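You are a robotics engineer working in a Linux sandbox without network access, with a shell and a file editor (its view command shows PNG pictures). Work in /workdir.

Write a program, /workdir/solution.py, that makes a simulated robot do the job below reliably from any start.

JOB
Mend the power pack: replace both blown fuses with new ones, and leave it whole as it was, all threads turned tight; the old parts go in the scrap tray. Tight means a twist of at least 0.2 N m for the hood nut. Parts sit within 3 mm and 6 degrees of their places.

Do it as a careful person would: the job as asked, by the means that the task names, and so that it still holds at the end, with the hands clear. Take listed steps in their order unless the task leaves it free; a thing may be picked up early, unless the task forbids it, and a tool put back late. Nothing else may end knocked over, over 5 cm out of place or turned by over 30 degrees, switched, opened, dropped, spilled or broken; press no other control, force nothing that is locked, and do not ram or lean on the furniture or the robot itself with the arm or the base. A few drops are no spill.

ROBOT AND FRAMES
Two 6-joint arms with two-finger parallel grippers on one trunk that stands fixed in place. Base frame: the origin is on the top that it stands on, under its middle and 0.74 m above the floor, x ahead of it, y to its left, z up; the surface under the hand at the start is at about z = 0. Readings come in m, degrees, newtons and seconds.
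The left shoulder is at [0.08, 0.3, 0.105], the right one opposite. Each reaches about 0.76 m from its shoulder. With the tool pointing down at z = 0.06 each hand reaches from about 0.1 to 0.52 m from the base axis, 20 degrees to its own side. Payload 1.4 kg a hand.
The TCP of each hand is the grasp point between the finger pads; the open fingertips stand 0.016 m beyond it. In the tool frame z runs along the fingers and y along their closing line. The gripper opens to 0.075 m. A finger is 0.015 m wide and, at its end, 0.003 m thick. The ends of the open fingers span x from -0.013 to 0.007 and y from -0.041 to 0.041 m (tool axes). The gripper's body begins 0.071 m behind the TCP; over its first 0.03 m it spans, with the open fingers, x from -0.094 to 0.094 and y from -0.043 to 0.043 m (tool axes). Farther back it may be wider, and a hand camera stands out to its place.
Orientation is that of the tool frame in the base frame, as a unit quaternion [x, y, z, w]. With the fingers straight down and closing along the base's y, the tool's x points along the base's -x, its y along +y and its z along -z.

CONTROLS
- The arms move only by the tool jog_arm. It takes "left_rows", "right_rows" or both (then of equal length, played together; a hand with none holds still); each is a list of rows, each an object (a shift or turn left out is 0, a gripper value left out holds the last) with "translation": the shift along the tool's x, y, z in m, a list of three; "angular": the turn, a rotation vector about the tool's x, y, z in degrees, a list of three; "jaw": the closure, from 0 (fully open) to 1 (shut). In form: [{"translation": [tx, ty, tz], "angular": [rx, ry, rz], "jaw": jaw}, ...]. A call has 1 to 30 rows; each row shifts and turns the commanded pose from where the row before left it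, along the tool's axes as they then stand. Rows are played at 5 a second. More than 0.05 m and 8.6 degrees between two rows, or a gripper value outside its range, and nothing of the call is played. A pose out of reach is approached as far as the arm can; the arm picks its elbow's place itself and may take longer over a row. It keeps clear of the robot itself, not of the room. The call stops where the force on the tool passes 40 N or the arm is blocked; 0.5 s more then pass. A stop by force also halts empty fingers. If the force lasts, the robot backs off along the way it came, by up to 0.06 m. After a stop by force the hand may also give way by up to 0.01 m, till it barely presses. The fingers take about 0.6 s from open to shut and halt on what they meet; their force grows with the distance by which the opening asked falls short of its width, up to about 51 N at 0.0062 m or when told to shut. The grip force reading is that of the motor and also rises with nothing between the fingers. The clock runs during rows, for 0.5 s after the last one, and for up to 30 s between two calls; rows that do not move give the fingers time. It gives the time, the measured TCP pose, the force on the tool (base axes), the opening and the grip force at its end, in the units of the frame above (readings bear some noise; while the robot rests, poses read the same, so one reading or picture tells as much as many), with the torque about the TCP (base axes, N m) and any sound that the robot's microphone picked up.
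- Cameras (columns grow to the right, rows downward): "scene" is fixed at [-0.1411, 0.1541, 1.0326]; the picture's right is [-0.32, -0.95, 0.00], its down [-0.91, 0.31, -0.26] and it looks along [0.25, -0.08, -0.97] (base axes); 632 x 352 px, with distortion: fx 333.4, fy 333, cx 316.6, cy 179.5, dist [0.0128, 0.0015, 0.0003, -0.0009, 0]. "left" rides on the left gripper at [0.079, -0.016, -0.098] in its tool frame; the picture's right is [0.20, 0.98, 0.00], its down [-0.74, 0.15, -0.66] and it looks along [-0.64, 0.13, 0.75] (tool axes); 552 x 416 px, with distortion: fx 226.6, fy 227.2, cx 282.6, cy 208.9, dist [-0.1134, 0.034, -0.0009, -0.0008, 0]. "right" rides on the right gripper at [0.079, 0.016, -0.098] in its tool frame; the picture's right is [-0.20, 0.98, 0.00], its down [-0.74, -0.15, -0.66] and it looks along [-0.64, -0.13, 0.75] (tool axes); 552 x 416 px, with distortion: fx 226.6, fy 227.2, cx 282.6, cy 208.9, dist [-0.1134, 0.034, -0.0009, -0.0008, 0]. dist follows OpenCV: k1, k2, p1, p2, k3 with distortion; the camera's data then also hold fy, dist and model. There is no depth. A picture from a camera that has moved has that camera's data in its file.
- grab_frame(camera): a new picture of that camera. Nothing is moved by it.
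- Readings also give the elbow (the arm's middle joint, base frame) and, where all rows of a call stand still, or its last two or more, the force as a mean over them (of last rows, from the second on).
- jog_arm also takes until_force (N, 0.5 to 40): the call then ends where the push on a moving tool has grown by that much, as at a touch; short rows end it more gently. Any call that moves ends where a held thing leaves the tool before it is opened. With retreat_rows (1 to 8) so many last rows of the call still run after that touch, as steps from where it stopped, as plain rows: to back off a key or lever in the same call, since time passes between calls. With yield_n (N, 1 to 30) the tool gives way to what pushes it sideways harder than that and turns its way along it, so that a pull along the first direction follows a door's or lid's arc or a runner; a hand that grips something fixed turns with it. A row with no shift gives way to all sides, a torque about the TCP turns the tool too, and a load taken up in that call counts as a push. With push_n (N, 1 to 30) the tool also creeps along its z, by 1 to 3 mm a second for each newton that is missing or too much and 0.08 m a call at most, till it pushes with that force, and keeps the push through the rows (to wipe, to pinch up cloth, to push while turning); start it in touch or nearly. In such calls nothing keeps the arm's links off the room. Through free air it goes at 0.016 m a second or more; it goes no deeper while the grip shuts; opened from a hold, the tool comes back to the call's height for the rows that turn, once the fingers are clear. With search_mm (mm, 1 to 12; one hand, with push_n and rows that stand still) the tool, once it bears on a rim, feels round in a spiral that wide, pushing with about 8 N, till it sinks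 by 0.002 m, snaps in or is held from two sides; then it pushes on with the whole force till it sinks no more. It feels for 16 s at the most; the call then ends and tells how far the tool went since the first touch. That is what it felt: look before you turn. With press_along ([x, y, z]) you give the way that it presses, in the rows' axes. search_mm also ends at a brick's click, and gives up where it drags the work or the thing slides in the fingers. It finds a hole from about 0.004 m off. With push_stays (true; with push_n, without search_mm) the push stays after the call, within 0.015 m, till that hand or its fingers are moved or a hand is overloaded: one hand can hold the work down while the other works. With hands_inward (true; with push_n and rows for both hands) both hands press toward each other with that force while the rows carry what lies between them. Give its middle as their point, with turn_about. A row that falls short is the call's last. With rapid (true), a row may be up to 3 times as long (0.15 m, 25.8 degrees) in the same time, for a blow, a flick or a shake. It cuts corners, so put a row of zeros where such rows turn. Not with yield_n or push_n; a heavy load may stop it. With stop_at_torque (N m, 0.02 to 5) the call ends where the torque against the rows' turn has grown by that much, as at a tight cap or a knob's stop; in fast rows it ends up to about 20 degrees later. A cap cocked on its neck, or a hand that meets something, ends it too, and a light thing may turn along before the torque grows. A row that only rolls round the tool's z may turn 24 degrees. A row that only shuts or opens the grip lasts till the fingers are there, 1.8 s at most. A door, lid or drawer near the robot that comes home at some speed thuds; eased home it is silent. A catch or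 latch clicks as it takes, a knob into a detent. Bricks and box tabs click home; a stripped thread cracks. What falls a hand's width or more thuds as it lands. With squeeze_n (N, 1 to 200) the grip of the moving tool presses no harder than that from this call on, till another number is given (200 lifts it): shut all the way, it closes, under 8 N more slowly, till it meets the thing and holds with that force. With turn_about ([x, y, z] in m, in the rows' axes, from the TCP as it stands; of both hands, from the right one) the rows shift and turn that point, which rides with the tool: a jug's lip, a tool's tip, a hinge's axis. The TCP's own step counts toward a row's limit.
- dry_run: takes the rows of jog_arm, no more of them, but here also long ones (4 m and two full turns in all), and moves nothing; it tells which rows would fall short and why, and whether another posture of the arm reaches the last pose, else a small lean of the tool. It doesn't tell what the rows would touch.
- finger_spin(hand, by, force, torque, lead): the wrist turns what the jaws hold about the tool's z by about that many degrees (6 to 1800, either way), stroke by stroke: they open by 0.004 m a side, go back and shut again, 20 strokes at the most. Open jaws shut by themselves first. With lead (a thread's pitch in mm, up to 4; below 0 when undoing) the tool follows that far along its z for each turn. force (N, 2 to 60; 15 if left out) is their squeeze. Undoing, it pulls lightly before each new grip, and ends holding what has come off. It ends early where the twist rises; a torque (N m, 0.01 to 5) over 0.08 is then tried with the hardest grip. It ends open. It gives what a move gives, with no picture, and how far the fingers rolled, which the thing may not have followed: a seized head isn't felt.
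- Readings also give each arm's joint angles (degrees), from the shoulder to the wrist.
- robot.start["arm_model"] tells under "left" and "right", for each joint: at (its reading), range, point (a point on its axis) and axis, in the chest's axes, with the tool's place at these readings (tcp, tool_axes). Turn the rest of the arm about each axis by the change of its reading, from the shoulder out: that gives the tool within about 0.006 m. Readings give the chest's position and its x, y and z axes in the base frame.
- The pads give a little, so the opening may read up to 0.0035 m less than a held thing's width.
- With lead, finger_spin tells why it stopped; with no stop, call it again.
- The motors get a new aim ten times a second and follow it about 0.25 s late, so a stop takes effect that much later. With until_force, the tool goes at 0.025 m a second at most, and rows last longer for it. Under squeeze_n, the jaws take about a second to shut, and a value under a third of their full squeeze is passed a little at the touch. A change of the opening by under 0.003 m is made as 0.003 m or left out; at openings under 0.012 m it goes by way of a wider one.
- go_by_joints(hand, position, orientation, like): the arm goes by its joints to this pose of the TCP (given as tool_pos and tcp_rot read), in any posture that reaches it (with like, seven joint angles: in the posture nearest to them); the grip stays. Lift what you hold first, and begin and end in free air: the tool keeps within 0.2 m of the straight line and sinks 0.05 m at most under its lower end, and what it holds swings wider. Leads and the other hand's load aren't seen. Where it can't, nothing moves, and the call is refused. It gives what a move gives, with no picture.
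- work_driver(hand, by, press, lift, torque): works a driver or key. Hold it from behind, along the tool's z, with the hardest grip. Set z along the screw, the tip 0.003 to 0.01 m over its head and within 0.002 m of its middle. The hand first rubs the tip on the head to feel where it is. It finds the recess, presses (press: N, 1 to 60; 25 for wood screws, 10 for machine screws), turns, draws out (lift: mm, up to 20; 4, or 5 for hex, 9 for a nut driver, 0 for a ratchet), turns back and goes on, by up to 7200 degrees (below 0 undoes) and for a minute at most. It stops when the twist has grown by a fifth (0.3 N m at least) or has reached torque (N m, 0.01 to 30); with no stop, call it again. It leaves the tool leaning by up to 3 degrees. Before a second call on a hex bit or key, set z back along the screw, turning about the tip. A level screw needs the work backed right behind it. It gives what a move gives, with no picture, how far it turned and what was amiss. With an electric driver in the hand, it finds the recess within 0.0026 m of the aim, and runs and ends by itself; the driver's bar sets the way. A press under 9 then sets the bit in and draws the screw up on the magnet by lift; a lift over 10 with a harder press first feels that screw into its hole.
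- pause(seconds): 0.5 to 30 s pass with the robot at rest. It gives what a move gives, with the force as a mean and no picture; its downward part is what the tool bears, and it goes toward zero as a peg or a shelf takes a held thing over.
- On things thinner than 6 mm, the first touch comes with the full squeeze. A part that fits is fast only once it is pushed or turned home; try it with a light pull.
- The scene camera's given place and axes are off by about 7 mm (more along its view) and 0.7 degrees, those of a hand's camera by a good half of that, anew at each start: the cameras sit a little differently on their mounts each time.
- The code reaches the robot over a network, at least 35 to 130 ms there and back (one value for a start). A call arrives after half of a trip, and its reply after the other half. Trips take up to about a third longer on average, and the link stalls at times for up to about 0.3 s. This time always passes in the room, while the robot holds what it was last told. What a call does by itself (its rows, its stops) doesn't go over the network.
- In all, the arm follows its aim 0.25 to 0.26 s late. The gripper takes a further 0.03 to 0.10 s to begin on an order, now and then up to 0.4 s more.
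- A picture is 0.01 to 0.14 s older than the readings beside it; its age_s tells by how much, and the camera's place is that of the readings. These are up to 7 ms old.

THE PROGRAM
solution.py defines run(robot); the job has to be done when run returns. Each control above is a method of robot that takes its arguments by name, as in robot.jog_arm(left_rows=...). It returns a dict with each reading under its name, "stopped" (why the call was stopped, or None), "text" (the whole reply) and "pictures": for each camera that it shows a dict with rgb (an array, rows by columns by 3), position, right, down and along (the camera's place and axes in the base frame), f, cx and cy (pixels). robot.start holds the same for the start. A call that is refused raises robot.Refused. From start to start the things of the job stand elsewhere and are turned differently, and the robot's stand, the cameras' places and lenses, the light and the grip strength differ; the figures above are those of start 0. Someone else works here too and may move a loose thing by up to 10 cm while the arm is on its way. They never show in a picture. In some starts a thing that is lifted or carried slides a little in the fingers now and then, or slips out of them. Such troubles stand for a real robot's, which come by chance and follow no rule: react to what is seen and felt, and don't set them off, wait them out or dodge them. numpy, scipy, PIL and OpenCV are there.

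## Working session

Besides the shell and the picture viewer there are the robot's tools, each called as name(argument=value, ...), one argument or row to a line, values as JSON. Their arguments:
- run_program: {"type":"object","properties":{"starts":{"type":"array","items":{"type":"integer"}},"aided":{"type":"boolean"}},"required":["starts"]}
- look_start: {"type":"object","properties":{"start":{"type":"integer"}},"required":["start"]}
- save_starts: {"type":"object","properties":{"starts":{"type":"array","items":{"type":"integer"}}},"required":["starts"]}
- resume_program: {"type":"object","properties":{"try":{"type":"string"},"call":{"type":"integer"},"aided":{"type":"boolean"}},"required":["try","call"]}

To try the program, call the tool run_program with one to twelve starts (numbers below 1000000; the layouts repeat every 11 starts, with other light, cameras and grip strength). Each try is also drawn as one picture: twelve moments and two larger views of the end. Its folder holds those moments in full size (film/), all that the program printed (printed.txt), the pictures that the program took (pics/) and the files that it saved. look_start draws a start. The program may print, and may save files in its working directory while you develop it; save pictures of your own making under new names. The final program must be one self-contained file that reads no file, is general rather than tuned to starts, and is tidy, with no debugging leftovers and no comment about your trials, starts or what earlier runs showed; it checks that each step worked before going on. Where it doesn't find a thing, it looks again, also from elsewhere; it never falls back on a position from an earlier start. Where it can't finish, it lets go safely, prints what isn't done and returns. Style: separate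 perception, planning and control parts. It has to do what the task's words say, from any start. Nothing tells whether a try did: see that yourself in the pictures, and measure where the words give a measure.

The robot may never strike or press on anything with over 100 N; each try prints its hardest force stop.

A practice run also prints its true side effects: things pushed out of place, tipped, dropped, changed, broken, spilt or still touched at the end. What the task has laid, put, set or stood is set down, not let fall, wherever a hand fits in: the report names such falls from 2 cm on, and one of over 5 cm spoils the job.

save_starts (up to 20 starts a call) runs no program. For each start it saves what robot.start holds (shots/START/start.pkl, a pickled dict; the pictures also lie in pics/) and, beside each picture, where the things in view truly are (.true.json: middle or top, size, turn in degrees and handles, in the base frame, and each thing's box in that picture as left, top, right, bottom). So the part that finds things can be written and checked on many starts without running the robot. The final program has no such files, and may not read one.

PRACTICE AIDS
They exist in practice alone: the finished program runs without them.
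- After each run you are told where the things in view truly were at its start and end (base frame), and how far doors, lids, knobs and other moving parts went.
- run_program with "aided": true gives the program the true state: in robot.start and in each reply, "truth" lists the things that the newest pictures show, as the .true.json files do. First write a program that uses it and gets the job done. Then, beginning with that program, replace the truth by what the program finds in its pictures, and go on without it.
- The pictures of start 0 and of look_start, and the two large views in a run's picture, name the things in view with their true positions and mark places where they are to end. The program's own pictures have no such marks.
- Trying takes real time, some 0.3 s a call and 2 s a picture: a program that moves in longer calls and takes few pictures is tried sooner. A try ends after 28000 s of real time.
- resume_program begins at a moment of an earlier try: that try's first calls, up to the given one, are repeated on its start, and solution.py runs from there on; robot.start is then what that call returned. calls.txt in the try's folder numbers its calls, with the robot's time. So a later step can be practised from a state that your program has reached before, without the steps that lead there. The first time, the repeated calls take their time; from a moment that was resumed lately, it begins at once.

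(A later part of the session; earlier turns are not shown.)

```bash
cd /workdir/src; sed -n 420,624p p2_perception.py; cat p0_head.py
```

```text
    """Likely fuses at the centre's height, as (score, pose). A new one is paler than its ground, a blown one darker."""
    plan = Plan.around(centre, radius + FUSE_LENGTH / 2, 0.0015)
    rgb, seen = plan.lay_out(view)
    ground = cv2.medianBlur(rgb.astype(np.uint8), 31).astype(np.float32)
    stands_out = ramp(np.linalg.norm(hues(rgb) - hues(ground), axis=-1), 0.05, 0.17)
    if new:
        stands_out *= greyness(rgb)
        shade = ramp((rgb.min(-1) + 10) / (ground.min(-1) + 10), 1.1, 1.4)
    else:
        shade = ramp((ground.max(-1) + 10) / (rgb.max(-1) + 10), 1.0, 1.4)
    flanks = [rectangle(0.016, 0.002, 0, side * 0.0095) for side in (1, -1)]
    ends = [rectangle(0.003, 0.005, side * 0.027) for side in (1, -1)]
    evidence = np.where(seen, stands_out * (1 + 2 * shade) / 3, 0.2)
    places = plan.match(evidence, rectangle(0.019, 0.004), flanks + ends, 0.036, range(0, 180, 10))
    return [place[:2] for place in itertools.takewhile(lambda place: place[0] > 0.3, places)]


def find_small(view, kind, centre, radius):
    """The nuts or fuses that lie at the centre's height, as (certainty, pose)."""
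    spotted = spot_nuts(view, centre, radius) if kind == "nut" else spot_fuses(view, centre, radius, kind == "new fuse")
    fits = [(score, *(fit_shape if kind == "nut" or score < SURE else best_fit)(view, kind, pose, ON_THE_LEVEL)) for score, pose in spotted[:6]]
    return [(score * share, pose) for score, pose, share in fits]


def find_pack(views):
    """The closed pack, by a pair of nuts with the hood's slots between them."""
    nuts = [(score, pose[:3, 3], view) for view in views for score, pose in spot_nuts(view, np.append(view.eye[:2], STUD_TOP), 0.3)]
    span = np.linalg.norm(STUDS[1] - STUDS[0])
    pairs = [(a, b) for a, b in itertools.combinations(nuts, 2) if abs(np.linalg.norm(b[1] - a[1]) - span) < 0.025]
    pairs.sort(key=lambda pair: -pair[0][0] - pair[1][0] - (pair[0][2] is pair[1][2]))
    for (_, a, view), (_, b, _) in pairs[:12]:
        hood = find_hood(view, level((*(a + b)[:2] / 2, 0), np.degrees(np.arctan2(b[1] - a[1], b[0] - a[0]))))
        if hood is not None:
            return levelled(hood)
    return None


def clips_seen(view, pack):
    """How much brass there is where the open pack has its fuse clips."""
    clips = [holder + side * 0.015 * X + lattice((-0.005, -0.008, 0), (0.005, 0.008, 0), 0.001) for holder in HOLDERS for side in (1, -1)]
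    return sample(brassiness(view.rgb), view.project(apply(pack, np.vstack(clips))), 0).mean()


def shows_new_fuse(view, pose):
    """Whether the white body of a new fuse is at this pose."""
    body, ground = (view.project(apply(pose, lattice((-0.007, y - 0.001, z), (0.007, y + 0.001, z), 0.001)))
                    for y, z in ((0, 0), (0.02, DECK - pose[2, 3])))
    return np.median(sample(view.rgb.min(2), body, 0)) > 1.5 * np.median(sample(view.rgb.min(2), ground, 255))


# ---- what is where -------------------------------------------------------------------


@dataclass(eq=False)
class Thing:
    kind: str  # "nut", "hood", "blown fuse" or "new fuse"
    pose: np.ndarray = field(default_factory=frame)
    place: str = None  # "pack" (mounted), "hand" or the surface that it lies on; None while that isn't known
    seat: np.ndarray = field(default_factory=frame)  # where it is mounted, in the pack's frame


@dataclass
class World:
    """What is known of the table. The fixtures are poses, or None while they haven't been seen."""
    pack: np.ndarray = None
    tray: np.ndarray = None
    rest: np.ndarray = None
    leaflet: np.ndarray = None  # at the middle of its front foot, with y toward its back
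    table: TableMap = None
    things: list = field(default_factory=list)

    def all(self, kind):
        return [thing for thing in self.things if thing.kind == kind]

    @property
    def hood(self):
        return self.all("hood")[0]

    def obstacles(self, without=(), floor=0.0):
        """All that a hand working on a surface at this height has to keep off."""
        found = [block(frame((0.06, y, 0)), (0.04, 0.104), -0.01, 0.008) for y in (0.3, -0.3)]  # the arms' foot plates
        if self.pack is not None:
            found += [block(self.pack, PACK_HALF, 0, DECK), box(self.pack, (-0.064, 0.018, 0), (0.08, 0.052, 0.084))]
            found += [block(self.pack @ frame(stud), (0.004, 0.004), -0.06, 0) for stud in STUDS]
            found += [block(self.pack @ frame(holder), (0.022, 0.008), -0.02, 0.002) for holder in HOLDERS]
        if self.tray is not None:
            for axis, side in itertools.product((0, 1), (1, -1)):
                wall = TRAY_HALF.copy()
                wall[axis] = 0.003
                found.append(block(self.tray @ frame(np.eye(3)[axis] * side * (TRAY_HALF[axis] - 0.003)), wall, 0, TRAY_RIM))
        if self.rest is not None:
            found += [block(self.rest @ frame(cradle), (0.003, 0.01), 0, REST_TOP) for cradle in CRADLES]
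            if floor < REST_BASE / 2:
                found.append(block(self.rest, REST_HALF, 0, REST_BASE))
        if self.leaflet is not None:
            board = self.leaflet @ frame(rotation=turn(-LEAFLET_LEAN * X))
            found.append(box(board, (-LEAFLET_WIDTH / 2, 0, 0), (LEAFLET_WIDTH / 2, 0.2, LEAFLET_LENGTH)))
        return found + [part for thing in self.things if thing.place and thing not in without for part in boxes_of(thing)]

    def screens(self, height=0.0):
        """The corners of all that is tall enough to hide things lying at this height."""
        ball = unit(lattice((-1, -1, -1), (1, 1, 1), 1))
        rods = [np.vstack([start + radius * ball, end + radius * ball]) for start, end, radius in TRUNK]
        small = self.all("nut") + self.all("new fuse") + self.all("blown fuse")
        return rods + [corners for corners in map(corners_of, self.obstacles(small)) if corners[:, 2].max() > height + 0.03]

    def surfaces(self):
        """Where a loose thing can lie, as {name: (pose, half size)}, the highest first."""
        hood = self.hood
        tops = {"hood": (hood.pose if hood.place in ("pack", "table") else None, HOOD_TOP, PACK_HALF),
                "board": (self.pack if hood.place != "pack" else None, DECK, PACK_HALF),
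                "rest": (self.rest, REST_BASE, REST_HALF), "tray": (self.tray, TRAY_FLOOR, TRAY_HALF),
                "table": (np.eye(4), 0.0, np.array([0.6, 0.7]))}
        return {name: (shifted(pose, height * Z), half) for name, (pose, height, half) in tops.items() if pose is not None}

    def locate(self, view, kind, near, radius):
        """The nuts or fuses that a view shows within this radius of a pose, as (certainty, pose, surface)."""
        surfaces = {name: (shifted(top, HEIGHT_AT_REST[kind] * Z), half) for name, (top, half) in self.surfaces().items()}

        def surface_hit(point):
            return next((name for name, (top, half) in surfaces.items()
                         if (np.abs(apply(inverse(top), view.at_height(point, top[2, 3]))[:2]) < half).all()), None)

        found = []
        for name, (top, half) in surfaces.items():
            size = np.linalg.norm(half)
            if apart(top, near) < radius + size:
                centre, reach = (top, size) if size < radius else (levelled(near, top[2, 3]), radius)
                seen = find_small(view.behind(self.screens(top[2, 3] - HEIGHT_AT_REST[kind])), kind, centre[:3, 3], reach)
                found += [(certainty, pose, name) for certainty, pose in seen
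                          if surface_hit(pose[:3, 3]) == name and apart(pose, near) < radius]
        return found

    def sees(self, thing, views, radius=None):
        """Notes where these views show a loose thing, if they do: anywhere, or within a radius of where it was."""
        if thing.kind == "hood":
            return self.sees_loose_hood(views[0])
        others = [other.pose for other in self.all(thing.kind) if other is not thing and other.place]
        found = []
        for view in views:
            for certainty, pose, surface in self.locate(view, thing.kind, thing.pose if radius else view.pose, radius or 0.28):
                expected = thing.place is not None and apart(pose, thing.pose) < 0.006
                if certainty + 0.15 * expected > SURE and all(apart(frame(view.at_height(pose[:3, 3], other[2, 3])), other) > 0.014 for other in others):
                    found.append((certainty + 0.3 * expected, pose, surface))
        if not found:
            return False
        _, pose, thing.place = max(found, key=lambda entry: entry[0])
        thing.pose = level(pose[:3, 3], yaw_of(thing.pose)) if thing.kind == "nut" else aligned(pose, thing.pose)
        for stud in STUDS if thing.kind == "nut" else ():
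            if thing.place in ("hood", "board") and apart(pose, self.pack @ frame(stud)) < 0.01:
                thing.pose, thing.place = levelled(self.pack @ frame(stud), NUT_FREE), "pack"
        return True

    def sees_loose_hood(self, view):
        guess = levelled(self.hood.pose, HEIGHT_AT_REST["hood"])
        pose = find_hood(view, guess)
        if pose is None:
            pose = find_hood(view, guess, radius=0.16, turns=46)
        if pose is not None:
            self.hood.pose, self.hood.place = levelled(pose, guess[2, 3]), "table"
        return pose is not None

    def sees_tray(self, views):
        """Notes where these views show the tray, if they do. What lies in it has moved with it."""
        certainty, tray = max((find_tray(view.behind(self.screens())) for view in views), key=lambda found: found[0])
        if certainty < 0.5:
            return False
        if self.tray is not None:
            tray = aligned(tray, self.tray)
            self.move_things(("tray",), tray @ inverse(self.tray))
        self.tray = tray
        return True

    def sight_pack(self, view, far=False):
        """The pack's pose in this view, by its hood or its board, or None. It is sought near where it was, or farther off."""
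        if self.hood.place == "pack":
            pose = find_hood(view, self.pack, *((0.14, 46) if far else (0.02, 4)))
        else:
            _, guess = find_slab(view, boardness, BOARD_HALF, DECK, self.pack[:3, 3], 0.12) if far else (None, self.pack)
            pose = find_board(view, aligned(guess, self.pack))
        if pose is not None:
            self.move_things(("pack", "board"), levelled(pose) @ inverse(self.pack))
            self.pack = levelled(pose)
        return pose

    def move_things(self, places, motion):
        for thing in self.things:
            if thing.place in places:
                thing.pose = motion @ thing.pose

    def mount(self, thing, seat):
        thing.seat, thing.pose, thing.place = seat, self.pack @ seat, "pack"

    def turn_pack_round(self):
        """The pack's front is where its back was taken to be."""
        self.pack = self.pack @ HALF_TURN
        for thing in self.things:
            thing.seat = HALF_TURN @ thing.seat

    def free_seats(self, seats, but):
        """Those of these places on the pack that no other thing is mounted in."""
        taken = [thing.pose for thing in self.things if thing.place == "pack" and thing not in (but, self.hood)]
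        return [seat for seat in seats if all(apart(self.pack @ seat, pose) > 0.02 for pose in taken)]


"""Mends the power pack: both blown fuses go to the scrap tray, two new ones go in,
and the hood is put back and screwed tight.

Lengths are in metres and angles in degrees. A pose is a 4 x 4 matrix in the base frame.
The file has five parts: geometry, perception, planning, control and the job itself.
"""
import copy
import itertools
from dataclasses import dataclass, field, replace

import cv2
import numpy as np
from scipy.ndimage import map_coordinates
from scipy.optimize import least_squares
from scipy.spatial.transform import Rotation
```

```bash
cd /workdir/src; cat p3_planning.py
```

```text
# ======================================================================================
# Planning: which grasp to take, where to set things down and which way to go
# ======================================================================================

TRAVEL_HEIGHT = 0.15
JOINT_SLACK = 4.0
ROOM = 0.02  # the distance that a way should keep from everything


def hand_points(opening, held=None, grasp=None):
    """Points over the hand and over the underside of what it holds, in the tool frame."""
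    outlines = [finger_outline(z, opening) for z in (FINGERTIP, 0.006, -0.004, -0.014, -0.025, -0.035, -0.05)]
    finger = np.vstack([np.vstack([outline, (outline + np.roll(outline, 1, 0)) / 2]) for outline in outlines])
    half = opening / 2 + 0.02
    parts = [finger, finger * [1, -1, 1],
             lattice((-0.094, -half, -0.055), (0.007, half, -0.055), 0.013),  # the fingers' slides
             lattice((-0.094, -0.043, -0.071), (0.007, 0.043, -0.071), 0.015),  # the body
             lattice((0.07, -0.03, -0.122), (0.097, 0.03, -0.095), 0.03),  # the camera
             lattice((-0.07, -0.025, -0.22), (-0.018, 0.025, -0.1), 0.052)]  # the wrist
    if held is not None:
        to_box, half = boxes_of(held)[0]
        parts.append(apply(grasp @ inverse(held.pose) @ inverse(to_box), lattice(-half, half * [1, 1, -1], 0.012)))
    return np.vstack(parts)


WRIST_MOTOR = lattice((0.04, -0.025, -0.025), (0.1, 0.025, 0.025), 0.06)
OWN_MARGIN = 0.006


def room_at(kinematics, poses, points, obstacles):
    """For each tool pose, the least distance of the hand from the obstacles and from the robot itself."""
    shoulders, elbows, wrists, _ = zip(*(kinematics.skeleton(kinematics.joints(pose)) for pose in poses))
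    cloud = np.array([np.vstack([apply(pose, points), apply(wrist, WRIST_MOTOR)]) for pose, wrist in zip(poses, wrists)])
    distances = [distance_to(cloud, obstacles)]
    for start, end, radius in TRUNK + [(np.array(shoulders)[:, None], np.array(elbows)[:, None], 0.035)]:
        offsets, rod = cloud - start, np.subtract(end, start)
        share = np.clip((offsets * rod).sum(-1) / (rod * rod).sum(-1), 0, 1)
        distances.append(np.linalg.norm(offsets - share[..., None] * rod, axis=-1) - radius - OWN_MARGIN)
    return np.min(distances, axis=(0, 2))


def within_reach(kinematics, pose):
    """The pose with the fingers leant outward by as little as the joints need, or None."""
    across = heading(kinematics.bearing(pose) - 90)
    leant = (turned(pose, lean * across) for lean in range(0, 41, 4))
    return next((candidate for candidate in leant if kinematics.slack(candidate) >= JOINT_SLACK), None)


def joint_line(kinematics, start, end, step=0.03):
    """Poses from just after start up to end along which all joints move evenly."""
    first, last = kinematics.joints(start), kinematics.joints(end)
    for count in itertools.count(max(1, int(np.abs(last - first).max() / 12))):
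        poses = [kinematics.forward(q) for q in np.linspace(first, last, count + 1)]
        if all(np.linalg.norm(a[:3, 3] - b[:3, 3]) < step and np.trace(a[:3, :3].T @ b[:3, :3]) > 2.982
               for a, b in zip(poses, poses[1:])):
            return poses[1:]


def vias(kinematics, first, last):
    """Poses to pass on a detour: nearer to the arm's foot or farther out, with the hand turning earlier or later."""
    for (swung, spun), radius in itertools.product(((0.5, 0.5), (0.7, 1), (0.3, 0), (0.5, 1), (0.5, 0)), (0.16, 0.22, 0.28)):
        shares = np.array([swung] * 5 + [spun])
        middle = kinematics.forward((1 - shares) * kinematics.joints(first) + shares * kinematics.joints(last))
        via = within_reach(kinematics, frame(kinematics.polar(radius, kinematics.bearing(middle), middle[2, 3]), middle[:3, :3]))
        if via is not None:
            yield via


def plan_ways(kinematics, start, goal, points, obstacles):
    """Ways up, across and down to the goal: first those that keep well clear, then the closer ones."""
    def raised(pose, height):
        return pose if pose[2, 3] >= height else within_reach(kinematics, shifted(pose, (height - pose[2, 3]) * Z))

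    close_ways = []
    lowest = min(start[2, 3], goal[2, 3])
    for height in [lowest] + [h for h in (0.11, TRAVEL_HEIGHT, 0.177) if h > lowest + 0.005]:
        first, last = raised(start, height), raised(goal, height)
        if first is None or last is None:
            continue
        for stops in itertools.chain([[first, last]], ([first, via, last] for via in vias(kinematics, first, last))):
            way = straight_line(start, first, 0.025) if first is not start else []
            for a, b in zip(stops, stops[1:]):
                way += joint_line(kinematics, a, b)
            way += straight_line(last, goal, 0.025) if last is not goal else []
            room = room_at(kinematics, [start] + way, points, obstacles)
            if room.min() >= min(ROOM, room[0], room[-1]):
                yield way
            elif room.min() > min(0.0, room[0], room[-1]):
                close_ways.append((len(way) + 40 * (np.maximum(1 - room / ROOM, 0) ** 2).sum(), way))
    yield from (way for _, way in sorted(close_ways, key=lambda entry: entry[0]))


def backed_off(kinematics, tool, distance):
    """The pose this far back along the fingers."""
    return within_reach(kinematics, tool @ frame(-distance * Z))


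def room_to_work(kinematics, tool, points, obstacles):
    """The room that the hand has at a pose and on the last of its way there; -1 if it is out of reach."""
    approach = [tool] + [backed_off(kinematics, tool, distance) for distance in (0.025, 0.05)]
    if kinematics.slack(tool) < JOINT_SLACK + 2 or any(pose is None for pose in approach):
        return -1.0
    return room_at(kinematics, approach, points, obstacles).min()


HOOD_LEAN = 12  # without it the wrist couldn't lift the hood clear of the studs
HOOD_GRIP_HEIGHT = HANDLE_TOP - 0.005


@dataclass(frozen=True)
class Grasp:
    """How the hand stands to a thing: turned about the vertical, leant about the jaws' line and rolled across it."""
    width: float  # of the thing between the pads
    gap: float  # beside each open finger
    yaw: float
    lean: float = 0.0
    roll: float = 0.0

    @property
    def opening(self):
        return self.width + 2 * self.gap

    @property
    def standoff(self):
        """How much higher than planned the hand stops when its lower fingertip meets the surface."""
        return (self.opening / 2 + 0.0025) * np.sin(np.radians(abs(self.roll)))

    def tool(self, thing):
        """The tool's pose for this grasp of the thing where it is."""
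        rotation = turn((yaw_of(thing.pose) + self.yaw) * Z) @ turn(self.roll * X) @ turn(-self.lean * Y) @ FINGERS_DOWN
        if thing.kind == "hood":
            return frame(apply(thing.pose, HOOD_GRIP_HEIGHT * Z), rotation) @ frame(0.004 * X)
        between_pads = np.array([-0.002 + 0.007 * np.sin(np.radians(self.lean)), 0, FINGERTIP - HEIGHT_AT_REST[thing.kind]])
        return frame(thing.pose[:3, 3] - rotation @ between_pads, rotation)

    def hold(self, thing, tool):
        """The thing's pose in the tool frame once the fingers have shut on it; its x or y points to the hand's camera."""
        seen = inverse(tool) @ thing.pose
        pitch = np.degrees(np.arctan2(-seen[0, 2], -seen[2, 2]))
        spin = 0 if thing.kind == "nut" else 90 * round(self.yaw / 90) % (360 if thing.kind == "hood" else 180)
        flip = 180 * (thing.kind == "hood")
        return frame(seen[:3, 3] * [1, 0, 1], turn(pitch * Y) @ turn(180 * X) @ turn((flip - spin) * Z))

    def is_square(self, kind):
        """Whether the thing can be mounted straight from this grasp."""
        if kind == "hood":
            return self.lean == HOOD_LEAN and self.yaw == 0
        return self.lean == 0 and (kind == "nut" or self.yaw % 180 == 0 and abs(self.roll) <= 10)


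HOOD_GRASP = Grasp(HANDLE_WIDTH, 0.012, 0, HOOD_LEAN)


def grasp_choices(kind):
    leans, rolls = (0, 10, -10, 20, -20, 30, 40), (0, 10, -10, 20, -20)
    if kind == "hood":
        return [replace(HOOD_GRASP, yaw=yaw, lean=lean * HOOD_LEAN) for yaw in (0, 180) for lean in (-1, 0, 1, 2)]
    if kind == "nut":
        return [Grasp(2 * NUT_RADIUS, 0.008, yaw, lean) for yaw in range(0, 360, 20) for lean in leans]
    across = [Grasp(2 * FUSE_RADIUS, gap, flip + askew, lean, roll) for flip in (0, 180) for lean in leans for roll in rolls
              for gap, askew in ((0.007, 0), (0.004, 0), (0.008, 18), (0.008, -18))]
    return across + [Grasp(FUSE_LENGTH, 0.005, yaw, lean) for yaw in (90, 270) for lean in leans]


def plan_grasps(world, thing, arms):
    """The possible (kinematics, grasp) pairs for a loose thing, the best first."""
    obstacles = world.obstacles(without=[thing], floor=thing.pose[2, 3] - HEIGHT_AT_REST[thing.kind])
    choices = grasp_choices(thing.kind)
    hands = {opening: hand_points(opening) for opening in {grasp.opening for grasp in choices}}
    ranked = []
    for kinematics, grasp in itertools.product(arms, choices):
        tool = grasp.tool(thing)
        room = room_to_work(kinematics, tool, hands[grasp.opening], obstacles)
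        if room > 0:
            q = kinematics.joints(tool)
            askew = 0 if thing.kind == "nut" else abs((grasp.yaw + 45) % 90 - 45)
            cost = (60 * max(0.0, 1 - room / 0.012) + 20 * (not grasp.is_square(thing.kind)) + 5e3 * max(0.0, 0.007 - grasp.gap)
                    + 0.3 * abs(grasp.lean) + 0.7 * abs(grasp.roll) + 0.6 * askew + 0.05 * abs(q[5])
                    + 2 * max(0.0, q[2] - 146) + 80 * max(0.0, apart(tool, frame(kinematics.base)) - 0.28))
            ranked.append((cost, room, kinematics, grasp))
    return sorted(ranked, key=lambda entry: entry[0])


def facing(kinematics, pose):
    """The pose, or the same turned half round, whichever has its x toward the arm's foot."""
    return aligned(pose, level((0, 0, 0), kinematics.bearing(pose) + 180))


def plan_set_downs(world, kinematics, thing, hold, opening, places):
    """Tool poses that put the held thing at one of these (cost, pose) places, the best first."""
    points, obstacles = hand_points(opening), world.obstacles(without=[thing])
    ranked = []
    for cost, place in places:
        tool = place @ inverse(hold)
        tool = shifted(tool, -min(0.0, apply(tool, points)[:, 2].min() - place[2, 3] + HEIGHT_AT_REST[thing.kind]) * Z)
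        room = room_to_work(kinematics, tool, points, obstacles)
        if room > 0:
            ranked.append((cost + 60 * max(0.0, 1 - room / ROOM) + 0.1 * abs(kinematics.joints(tool)[5]), tool))
    return [tool for _, tool in sorted(ranked, key=lambda entry: entry[0])]


def table_places(world, thing, giver, taker):
    """Bare places on the table where one arm can put a thing and another, or the same, can take it squarely, as (cost, pose)."""
    to_box, half = boxes_of(thing)[0]
    underside = apply(inverse(thing.pose) @ inverse(to_box), lattice(-half, half * [1, 1, -1], 0.02))
    spots = lattice((-0.1, -0.6, HEIGHT_AT_REST[thing.kind]), (0.4, 0.6, HEIGHT_AT_REST[thing.kind]), 0.02)
    radii = np.array([np.linalg.norm((spots - kinematics.base)[:, :2], axis=1) for kinematics in {giver, taker}])
    costs = 2000 * ((radii - 0.21) ** 2).sum(0) + 50 * np.linalg.norm((spots - thing.pose[:3, 3])[:, :2], axis=1)
    near = (radii.max(0) < 0.4) & (radii.min(0) > 0.14)
    obstacles, places = world.obstacles(without=[thing]), []
    for yaw in range(0, 360, 30):
        footprints = spots[near, None] + apply(level((0, 0, 0), yaw), underside)
        clear = np.minimum(world.table.bare_around(footprints), distance_to(footprints, obstacles)).min(1)
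        crowding = 100 * np.maximum(1 - clear / 0.08, 0) ** 2
        places += [(cost, level(spot, yaw)) for cost, spot in zip((costs[near] + crowding)[clear > 0.012], spots[near][clear > 0.012])]
    square = [grasp for grasp in grasp_choices(thing.kind) if grasp.is_square(thing.kind) and not grasp.roll]
    good = ((cost, pose) for cost, pose in sorted(places, key=lambda place: place[0])
            if any(taker.slack(grasp.tool(Thing(thing.kind, pose))) > 2 * JOINT_SLACK for grasp in square))
    return list(itertools.islice(good, 240))


def tray_places(world, thing):
    """Places in the tray for a blown fuse, as (cost, pose)."""
    obstacles = world.obstacles(without=[thing])
    poses = [world.tray @ level((x, 0, TRAY_FLOOR + FUSE_RADIUS), yaw) for x in (-0.022, 0, 0.022) for yaw in range(0, 360, 30)]
    clearances = [distance_to(apply(pose, FUSE_SHAPE[0]), obstacles).min() for pose in poses]
    off_centre = [10 * (apart(pose, world.tray) < 0.01) for pose in poses]
    return [(cost + 40 * max(0.0, 1 - clear / ROOM), pose) for cost, clear, pose in zip(off_centre, clearances, poses) if clear > 0.004]


def stroke_range(kinematics, nut):
    """The lowest and the highest yaw to which the hand can turn about a nut at this point."""
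    middle = kinematics.bearing(frame(nut))

    def fits(yaw):
        return kinematics.slack(pointing_down(nut + 0.015 * Z, yaw)) > JOINT_SLACK

    return [middle + side * next(by for by in range(0, 121, 5) if by == 120 or not fits(middle + side * (by + 10))) for side in (-1, 1)]


# ---- where to look from --------------------------------------------------------------

LOOKOUT_HEIGHT = 0.16
HOME = (-15, 0.2, 0)  # the bearing toward the other arm, the radius and the hand's spin
TOUR = [HOME, (30, 0.21, 0), (105, 0.18, -65), (70, 0.21, 0), (70, 0.21, 90)]


def station(kinematics, bearing, radius, spin):
    sign = kinematics.sign
    return within_reach(kinematics, pointing_down(kinematics.polar(radius, -sign * bearing, LOOKOUT_HEIGHT), -sign * (bearing + spin)))


def pack_lookouts(kinematics, pack):
    """Poses over the nearer half of the pack that differ as much as they can."""
    stud = min((apply(pack, stud) for stud in STUDS), key=lambda point: np.linalg.norm(point - kinematics.base))
    for share, spin in ((0.5, 65), (1, 0), (0.5, -65)):
        at = levelled(shifted(pack, share * (stud - pack[:3, 3])), LOOKOUT_HEIGHT)
        yield within_reach(kinematics, pointing_down(at[:3, 3], kinematics.bearing(at) - kinematics.sign * spin))


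def lookouts(arms, near):
    """(kinematics, pose) pairs from which to search the table, beginning near a pose."""
    rings = [(bearing, 0.19) for bearing in range(-60, 136, 32)] + [(bearing, 0.29) for bearing in range(36, 111, 24)]
    pairs = [(kinematics, station(kinematics, bearing, radius, spin))
             for kinematics in arms for bearing, radius in rings for spin in (0, -75, 75)]
    pairs = [(kinematics, pose) for kinematics, pose in pairs if pose is not None]
    chosen = []
    while pairs:  # a pose like one that was used already comes later
        costs = [apart(pose, near) + 0.1 * sum(apart(pose, used) < 0.03 for _, used in chosen)
                 + 0.05 * (bool(chosen) and kinematics is not chosen[-1][0]) for kinematics, pose in pairs]
        chosen.append(pairs.pop(int(np.argmin(costs))))
        yield chosen[-1]
```

```bash
cd /workdir/src; cat p4_control.py
```

```text
# ======================================================================================
# Control: one arm, moved in true poses
# ======================================================================================

FULL_OPENING = 0.075
MOST_ROWS = 30


class Trouble(Exception):
    """A step has not worked out."""


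class Arm:
    """`read` is the tool's pose as the motors tell it, and `aim` the pose that they are told to hold."""

    def __init__(self, robot, side):
        self.robot, self.side = robot, side
        self.kinematics = Kinematics(side)
        self.held = self.hold = None  # the thing in the fingers and its pose in the tool frame
        self.is_square = False  # whether it can be mounted from this hold
        self.is_shut = False
        self.sounds = []
        self.take(robot.start)
        self.aim = self.read
        picture = robot.start["pictures"][side]
        self.mount = calibrate_mount(picture, self.opening, inverse(self.read) @ stated_camera_pose(picture))
        self.tint = camera_tint(picture, self.opening, self.mount)

    @property
    def pose(self):
        return self.kinematics.true_pose(self.read)

    def take(self, reply):
        self.read = frame(reply[f"{self.side}_tool_pos"], Rotation.from_quat(reply[f"{self.side}_tcp_rot"]).as_matrix())
        self.opening = reply[f"{self.side}_grip_width"]
        self.sounds.append(str(reply.get("heard", "")))
        if self.held is not None:
            self.held.pose = self.pose @ self.hold

    def look(self):
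        view = View(self.robot.grab_frame(camera=self.side)["pictures"][self.side], self.pose @ self.mount, self.tint)
        view.block(apply(self.pose, corners) for corners in hand_parts(self.opening))
        return view

    def rows(self, aims):
        steps = (inverse(last) @ aim for last, aim in zip([self.aim] + aims, aims))
        return [{"translation": step[:3, 3].tolist(), "angular": turn_between(np.eye(4), step).tolist()} for step in steps]

    def play(self, aims, opening=None, **options):
        """Sends the motors through these aims. Returns whether that went to its end."""
        for first in range(0, len(aims), MOST_ROWS):
            part = aims[first:first + MOST_ROWS]
            rows = self.rows(part)
            if opening is not None:
                rows[0]["jaw"], self.is_shut = 1 - opening / FULL_OPENING, opening == 0
            reply = self.robot.jog_arm(**{f"{self.side}_rows": rows}, **options)
            self.take(reply)
            self.aim = self.read if reply["stopped"] else part[-1]
            if self.held is not None and "left the tool" in str(reply["stopped"]):
                lost = self.held
                lost.place = self.held = None
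                raise Trouble(f"the {lost.kind} slipped out of the fingers")
            if reply["stopped"]:
                return False
        return True

    def relax(self):
        """With nothing pressing on the tool, the aim can be no farther from it than the joints' friction allows."""
        shift = np.clip(self.aim[:3, 3] - self.read[:3, 3], -0.0015, 0.0015)
        self.aim = turned(shifted(self.read, shift), np.clip(turn_between(self.read, self.aim), -0.3, 0.3))

    def press(self, goal, step=0.004, turn_step=7.0, **options):
        """Aims along a straight line, whatever is in the way. Returns whether nothing stopped the move."""
        if goal is None:
            raise Trouble(f"the {self.side} hand doesn't reach that far")
        return self.play(straight_line(self.aim, self.kinematics.read_pose(goal), step, turn_step), **options)

    def move(self, goal, step=0.015, **options):
        """Goes along a straight line through free air."""
        if not self.press(goal, step, **options):
            raise Trouble(f"the {self.side} hand met something")
        self.relax()

    def settle(self, goal, tolerance=0.0007):
        """Corrects the aim till the tool has come to the goal."""
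        wanted = self.kinematics.read_pose(goal)
        for _ in range(5):
            self.relax()
            shift, rotation = wanted[:3, 3] - self.read[:3, 3], turn_between(self.read, wanted)
            if np.abs(shift * [1, 1, 0.6]).max() < tolerance and np.abs(rotation).max() < 0.5:
                break
            self.play(straight_line(self.aim, turned(shifted(self.aim, 0.8 * shift), 0.7 * rotation), 0.015))
        self.relax()

    def reaches(self, way):
        """Whether the robot can follow these poses without meeting itself."""
        aims = [self.kinematics.read_pose(pose) for pose in way[::-1][::len(way) // MOST_ROWS + 1][::-1]]
        return "fall short" not in self.robot.dry_run(**{f"{self.side}_rows": self.rows(aims)})["text"]

    def go(self, goal, world, opening=None, then=()):
        """Travels to the goal clear of all that is known, if there is a way and it can go on from there through `then`."""
        points = hand_points(max(self.opening, opening or 0), self.held, self.hold)
        ways = plan_ways(self.kinematics, self.pose, goal, points, world.obstacles(without=[self.held]))
        way = next((way for way in itertools.islice(ways, 4) if self.reaches(way + list(then))), None)
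        if way is None:
            return False
        if not self.play([self.kinematics.read_pose(pose) for pose in way], opening):
            raise Trouble(f"the {self.side} hand was stopped on its way")
        self.relax()
        return True

    def leave_start(self):
        """Swings out to the side before drawing back, since something tall may stand right under the hand."""
        kinematics = self.kinematics
        swung = kinematics.joints(self.pose)
        swung[0] = min(-kinematics.sign * kinematics.bearing(self.pose), HOME[0])
        self.release(0.02)
        self.play(joint_line(kinematics, self.pose, kinematics.forward(swung)))
        self.move(station(kinematics, swung[0], *HOME[1:]), step=0.02)

    def back_off(self, distance):
        goal = backed_off(self.kinematics, self.pose, distance)
        if goal is not None:
            self.move(goal, step=0.01)

    def touch(self, goal, beyond=0.007):
        """Comes down on what is expected at the goal and stays there lightly. Returns how far above it that is."""
        for _ in range(3):
            pressed = self.press(shifted(goal, -beyond * Z), until_force=6)
            if pressed or self.pose[2, 3] < goal[2, 3] + 0.002:
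                break
        above = self.pose[2, 3] - goal[2, 3]
        self.stop_pressing()
        return above

    def stop_pressing(self):
        if self.aim is not self.read:
            self.play(straight_line(self.aim, self.read, 0.01))

    def grip(self, squeeze=200):
        """Shuts the fingers and returns how wide the thing between them reads."""
        self.play([self.aim], opening=0.0, squeeze_n=squeeze)
        self.relax()
        return self.opening

    def carry(self, thing, hold, square=True):
        self.held, self.hold, self.is_square = thing, hold, square
        thing.place, thing.pose = "hand", self.pose @ hold

    def release(self, opening, place=None):
        """Opens the fingers; what they held is then at this place."""
        if self.held is not None:
            self.held.place, self.held = place, None
        self.play([self.aim], opening=opening)
        self.relax()

    def heard(self, sound):
        """Whether there was such a sound since this was last asked."""
        sounds, self.sounds = self.sounds, []
        return any(sound in text for text in sounds)

    def twist(self):
        """How far the tool lags behind its aim about the vertical, which grows with the torque."""
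        return turn_between(self.read, self.aim)[2]


def check_width(arm, width, what):
    """The pads give a little, so a thing reads somewhat thinner than it is."""
    if not width - 0.004 < arm.opening < width + 0.0015:
        raise Trouble(f"the fingers didn't shut on the {what}")


class NutWork:
    """Turns a nut on its stud, stroke by stroke. The nut's pose follows the thread."""

    OPENING, SQUEEZE, DEPTH = 0.04, 30, 0.012
    TIGHT_LAG = 2.6  # beyond the lag of free turning; the wrist gives about 7 degrees per N m

    def __init__(self, arm, nut, middle):
        self.arm, self.nut = arm, nut
        self.low, self.high = stroke_range(arm.kinematics, middle)
        self.axis, self.height = middle[:2].copy(), middle[2]
        self.hold = frame(self.DEPTH * Z, turn(180 * X))

    @property
    def yaw(self):
        middle = (self.low + self.high) / 2
        return middle + wrapped(yaw_of(self.arm.pose) - 180 - middle)

    def tool(self, yaw, above=0.0):
        return level((*self.axis, self.height + above), yaw + 180) @ inverse(self.hold)

    def swing(self, to, above, **options):
        yaws = np.linspace(self.yaw, to, 2 + int(abs(to - self.yaw) / 18))[1:]
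        return self.arm.play([self.arm.kinematics.read_pose(self.tool(yaw, above)) for yaw in yaws], rapid=True, **options)

    def stroke(self, to, above=0.0, **options):
        """Turns the gripped nut. Returns by how many turns, and whether that went to its end."""
        start = self.yaw
        done = self.swing(to, above, **options)
        turns = (self.yaw - start) / 360
        self.height = np.clip(self.height + turns * THREAD_PITCH, NUT_SEATED, NUT_FREE)
        self.nut.pose = level((*self.axis, self.height))
        return abs(turns), done

    def regrip(self, yaw, squeeze):
        self.arm.release(self.OPENING, "pack")
        self.hold = frame(self.DEPTH * Z, turn(180 * X))
        self.swing(yaw, 0.001)
        self.arm.settle(self.tool(yaw, 0.001), tolerance=0.0012)
        self.arm.grip(squeeze)
        check_width(self.arm, 2 * NUT_RADIUS, "nut")

    def comes_up(self):
        """Pulls lightly at the gripped nut."""
        start = self.arm.pose
        self.arm.press(shifted(start, 0.011 * Z))
        if self.arm.pose[2, 3] - start[2, 3] > 0.0055:
            return True
        self.arm.press(start)
        return False

    def undo(self):
        """Ends with the nut in the fingers, just over the stud."""
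        turned_by = 0.0
        while turned_by < 10:
            self.regrip(self.low, self.SQUEEZE)
            turned_by += self.stroke(self.high, 0.001)[0]
            if self.height > NUT_FREE - 0.001 and self.comes_up():
                return self.arm.carry(self.nut, self.hold)
        raise Trouble("the nut doesn't come off")

    def start_thread(self):
        """Sets the held nut over the stud's tip, feeling around for it if it doesn't drop on at once."""
        arm, yaw, stud = self.arm, self.yaw, self.axis
        self.hold = arm.hold
        rings = [(0, 0)] + [(0.0013, angle) for angle in range(0, 360, 60)] + [(0.0026, angle) for angle in range(0, 360, 30)]
        for radius, angle in rings:
            self.axis = stud + radius * heading(angle)[:2]
            arm.settle(self.tool(yaw, 0.009), tolerance=0.0005)
            arm.press(self.tool(yaw, -0.005), step=0.003)
            if arm.pose[2, 3] < self.tool(yaw, 0.0025)[2, 3]:
                self.axis = (stud + self.axis) / 2
                arm.held, self.nut.place = None, "pack"
                return
            arm.move(self.tool(yaw, 0.009))
        raise Trouble("the nut doesn't go onto its stud")

    def tighten(self, free_lag):
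        """Turns the nut on in small steps with the hardest grip. Returns whether that made it tight."""
        self.regrip(self.yaw + 30 * ((self.high - self.yaw) // 30), 200)
        start, most = self.yaw, 0.0
        for step in range(1, 17):
            self.arm.press(self.tool(start - 4 * step))
            most = max(most, -self.arm.twist() - free_lag)
            if most > self.TIGHT_LAG or step > 8 and most < 0.8:
                break
        return most > 0.75 * self.TIGHT_LAG

    def do_up(self):
        """Runs the gripped nut down and tightens it. Returns whether it got as far as its seat."""
        turned_by, lags = 0.0, []
        while turned_by < 9:
            turns, free = self.stroke(self.low, -0.003 if turned_by < 1.5 else -0.0005, stop_at_torque=0.15)
            turned_by += turns
            lag = -self.arm.twist()
            if free and lag < 1.5 + min(lags, default=lag):
                lags.append(lag)
            elif self.tighten(np.median(lags or [0.6])):
                self.arm.release(self.OPENING)
                return self.height < NUT_SEATED + 1.5 * THREAD_PITCH
            self.regrip(self.high, self.SQUEEZE)
        raise Trouble("the nut doesn't get tight")


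class ClipWork:
    """Takes a fuse out of its clips or puts one in. `along` counts toward the hand's camera."""

    OPENING = 0.02
    HOLD = frame((-0.002, 0, FINGERTIP - FUSE_RADIUS), turn(180 * X))

    def __init__(self, arm, seat):
        self.arm, self.seat = arm, facing(arm.kinematics, seat)

    def tool(self, along=0.0, up=0.0, lean=0.0):
        hold = self.HOLD if self.arm.held is None else self.arm.hold
        return self.seat @ frame((along, 0, up), turn(lean * Y)) @ inverse(hold)

    def rise(self):
        """How far the hand is above where it holds a seated fuse."""
        return self.arm.pose[2, 3] - self.tool()[2, 3]

    def pull(self, fuse):
        arm = self.arm
        arm.move(self.tool(), step=0.005)
        arm.settle(self.tool(), tolerance=0.001)
        arm.grip()
        check_width(arm, 2 * FUSE_RADIUS, fuse.kind)
        hold = frame((inverse(arm.pose) @ self.seat)[:3, 3] * [1, 0, 1], turn(180 * X))
        for up in (0.028, 0.038, 0.048):
            arm.press(within_reach(arm.kinematics, self.tool(up=up)), step=0.005)
            if self.rise() > up - 0.008:
                check_width(arm, 2 * FUSE_RADIUS, fuse.kind)
                arm.relax()
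                return arm.carry(fuse, hold)
        arm.press(self.tool())
        raise Trouble("the fuse doesn't come out")

    def ready(self):
        """The pose from which a held fuse goes in."""
        return self.tool(-0.003, 0.014, 9)

    def push_in(self):
        """Dips the near end into its clip, slides it against the end stop, levels the fuse and presses it home."""
        arm = self.arm
        arm.press(self.tool(-0.003, 0.005, 9), step=0.003)
        up = self.rise()
        arm.press(self.tool(-0.003, up, 9))
        arm.press(self.tool(0.009, up - 0.001, 9), step=0.003)
        arm.press(self.tool(0.008, up - 0.005), step=0.003, turn_step=3)
        arm.heard("snap")
        for depth in (0.022, 0.032):
            arm.press(self.tool(0.004, -depth))
            arm.press(self.tool(0, -0.002), step=0.01)
            if arm.heard("snap") and self.rise() < 0.004 or self.rise() < 0.001:
                return True
        arm.move(self.ready(), step=0.005)
        return False
```

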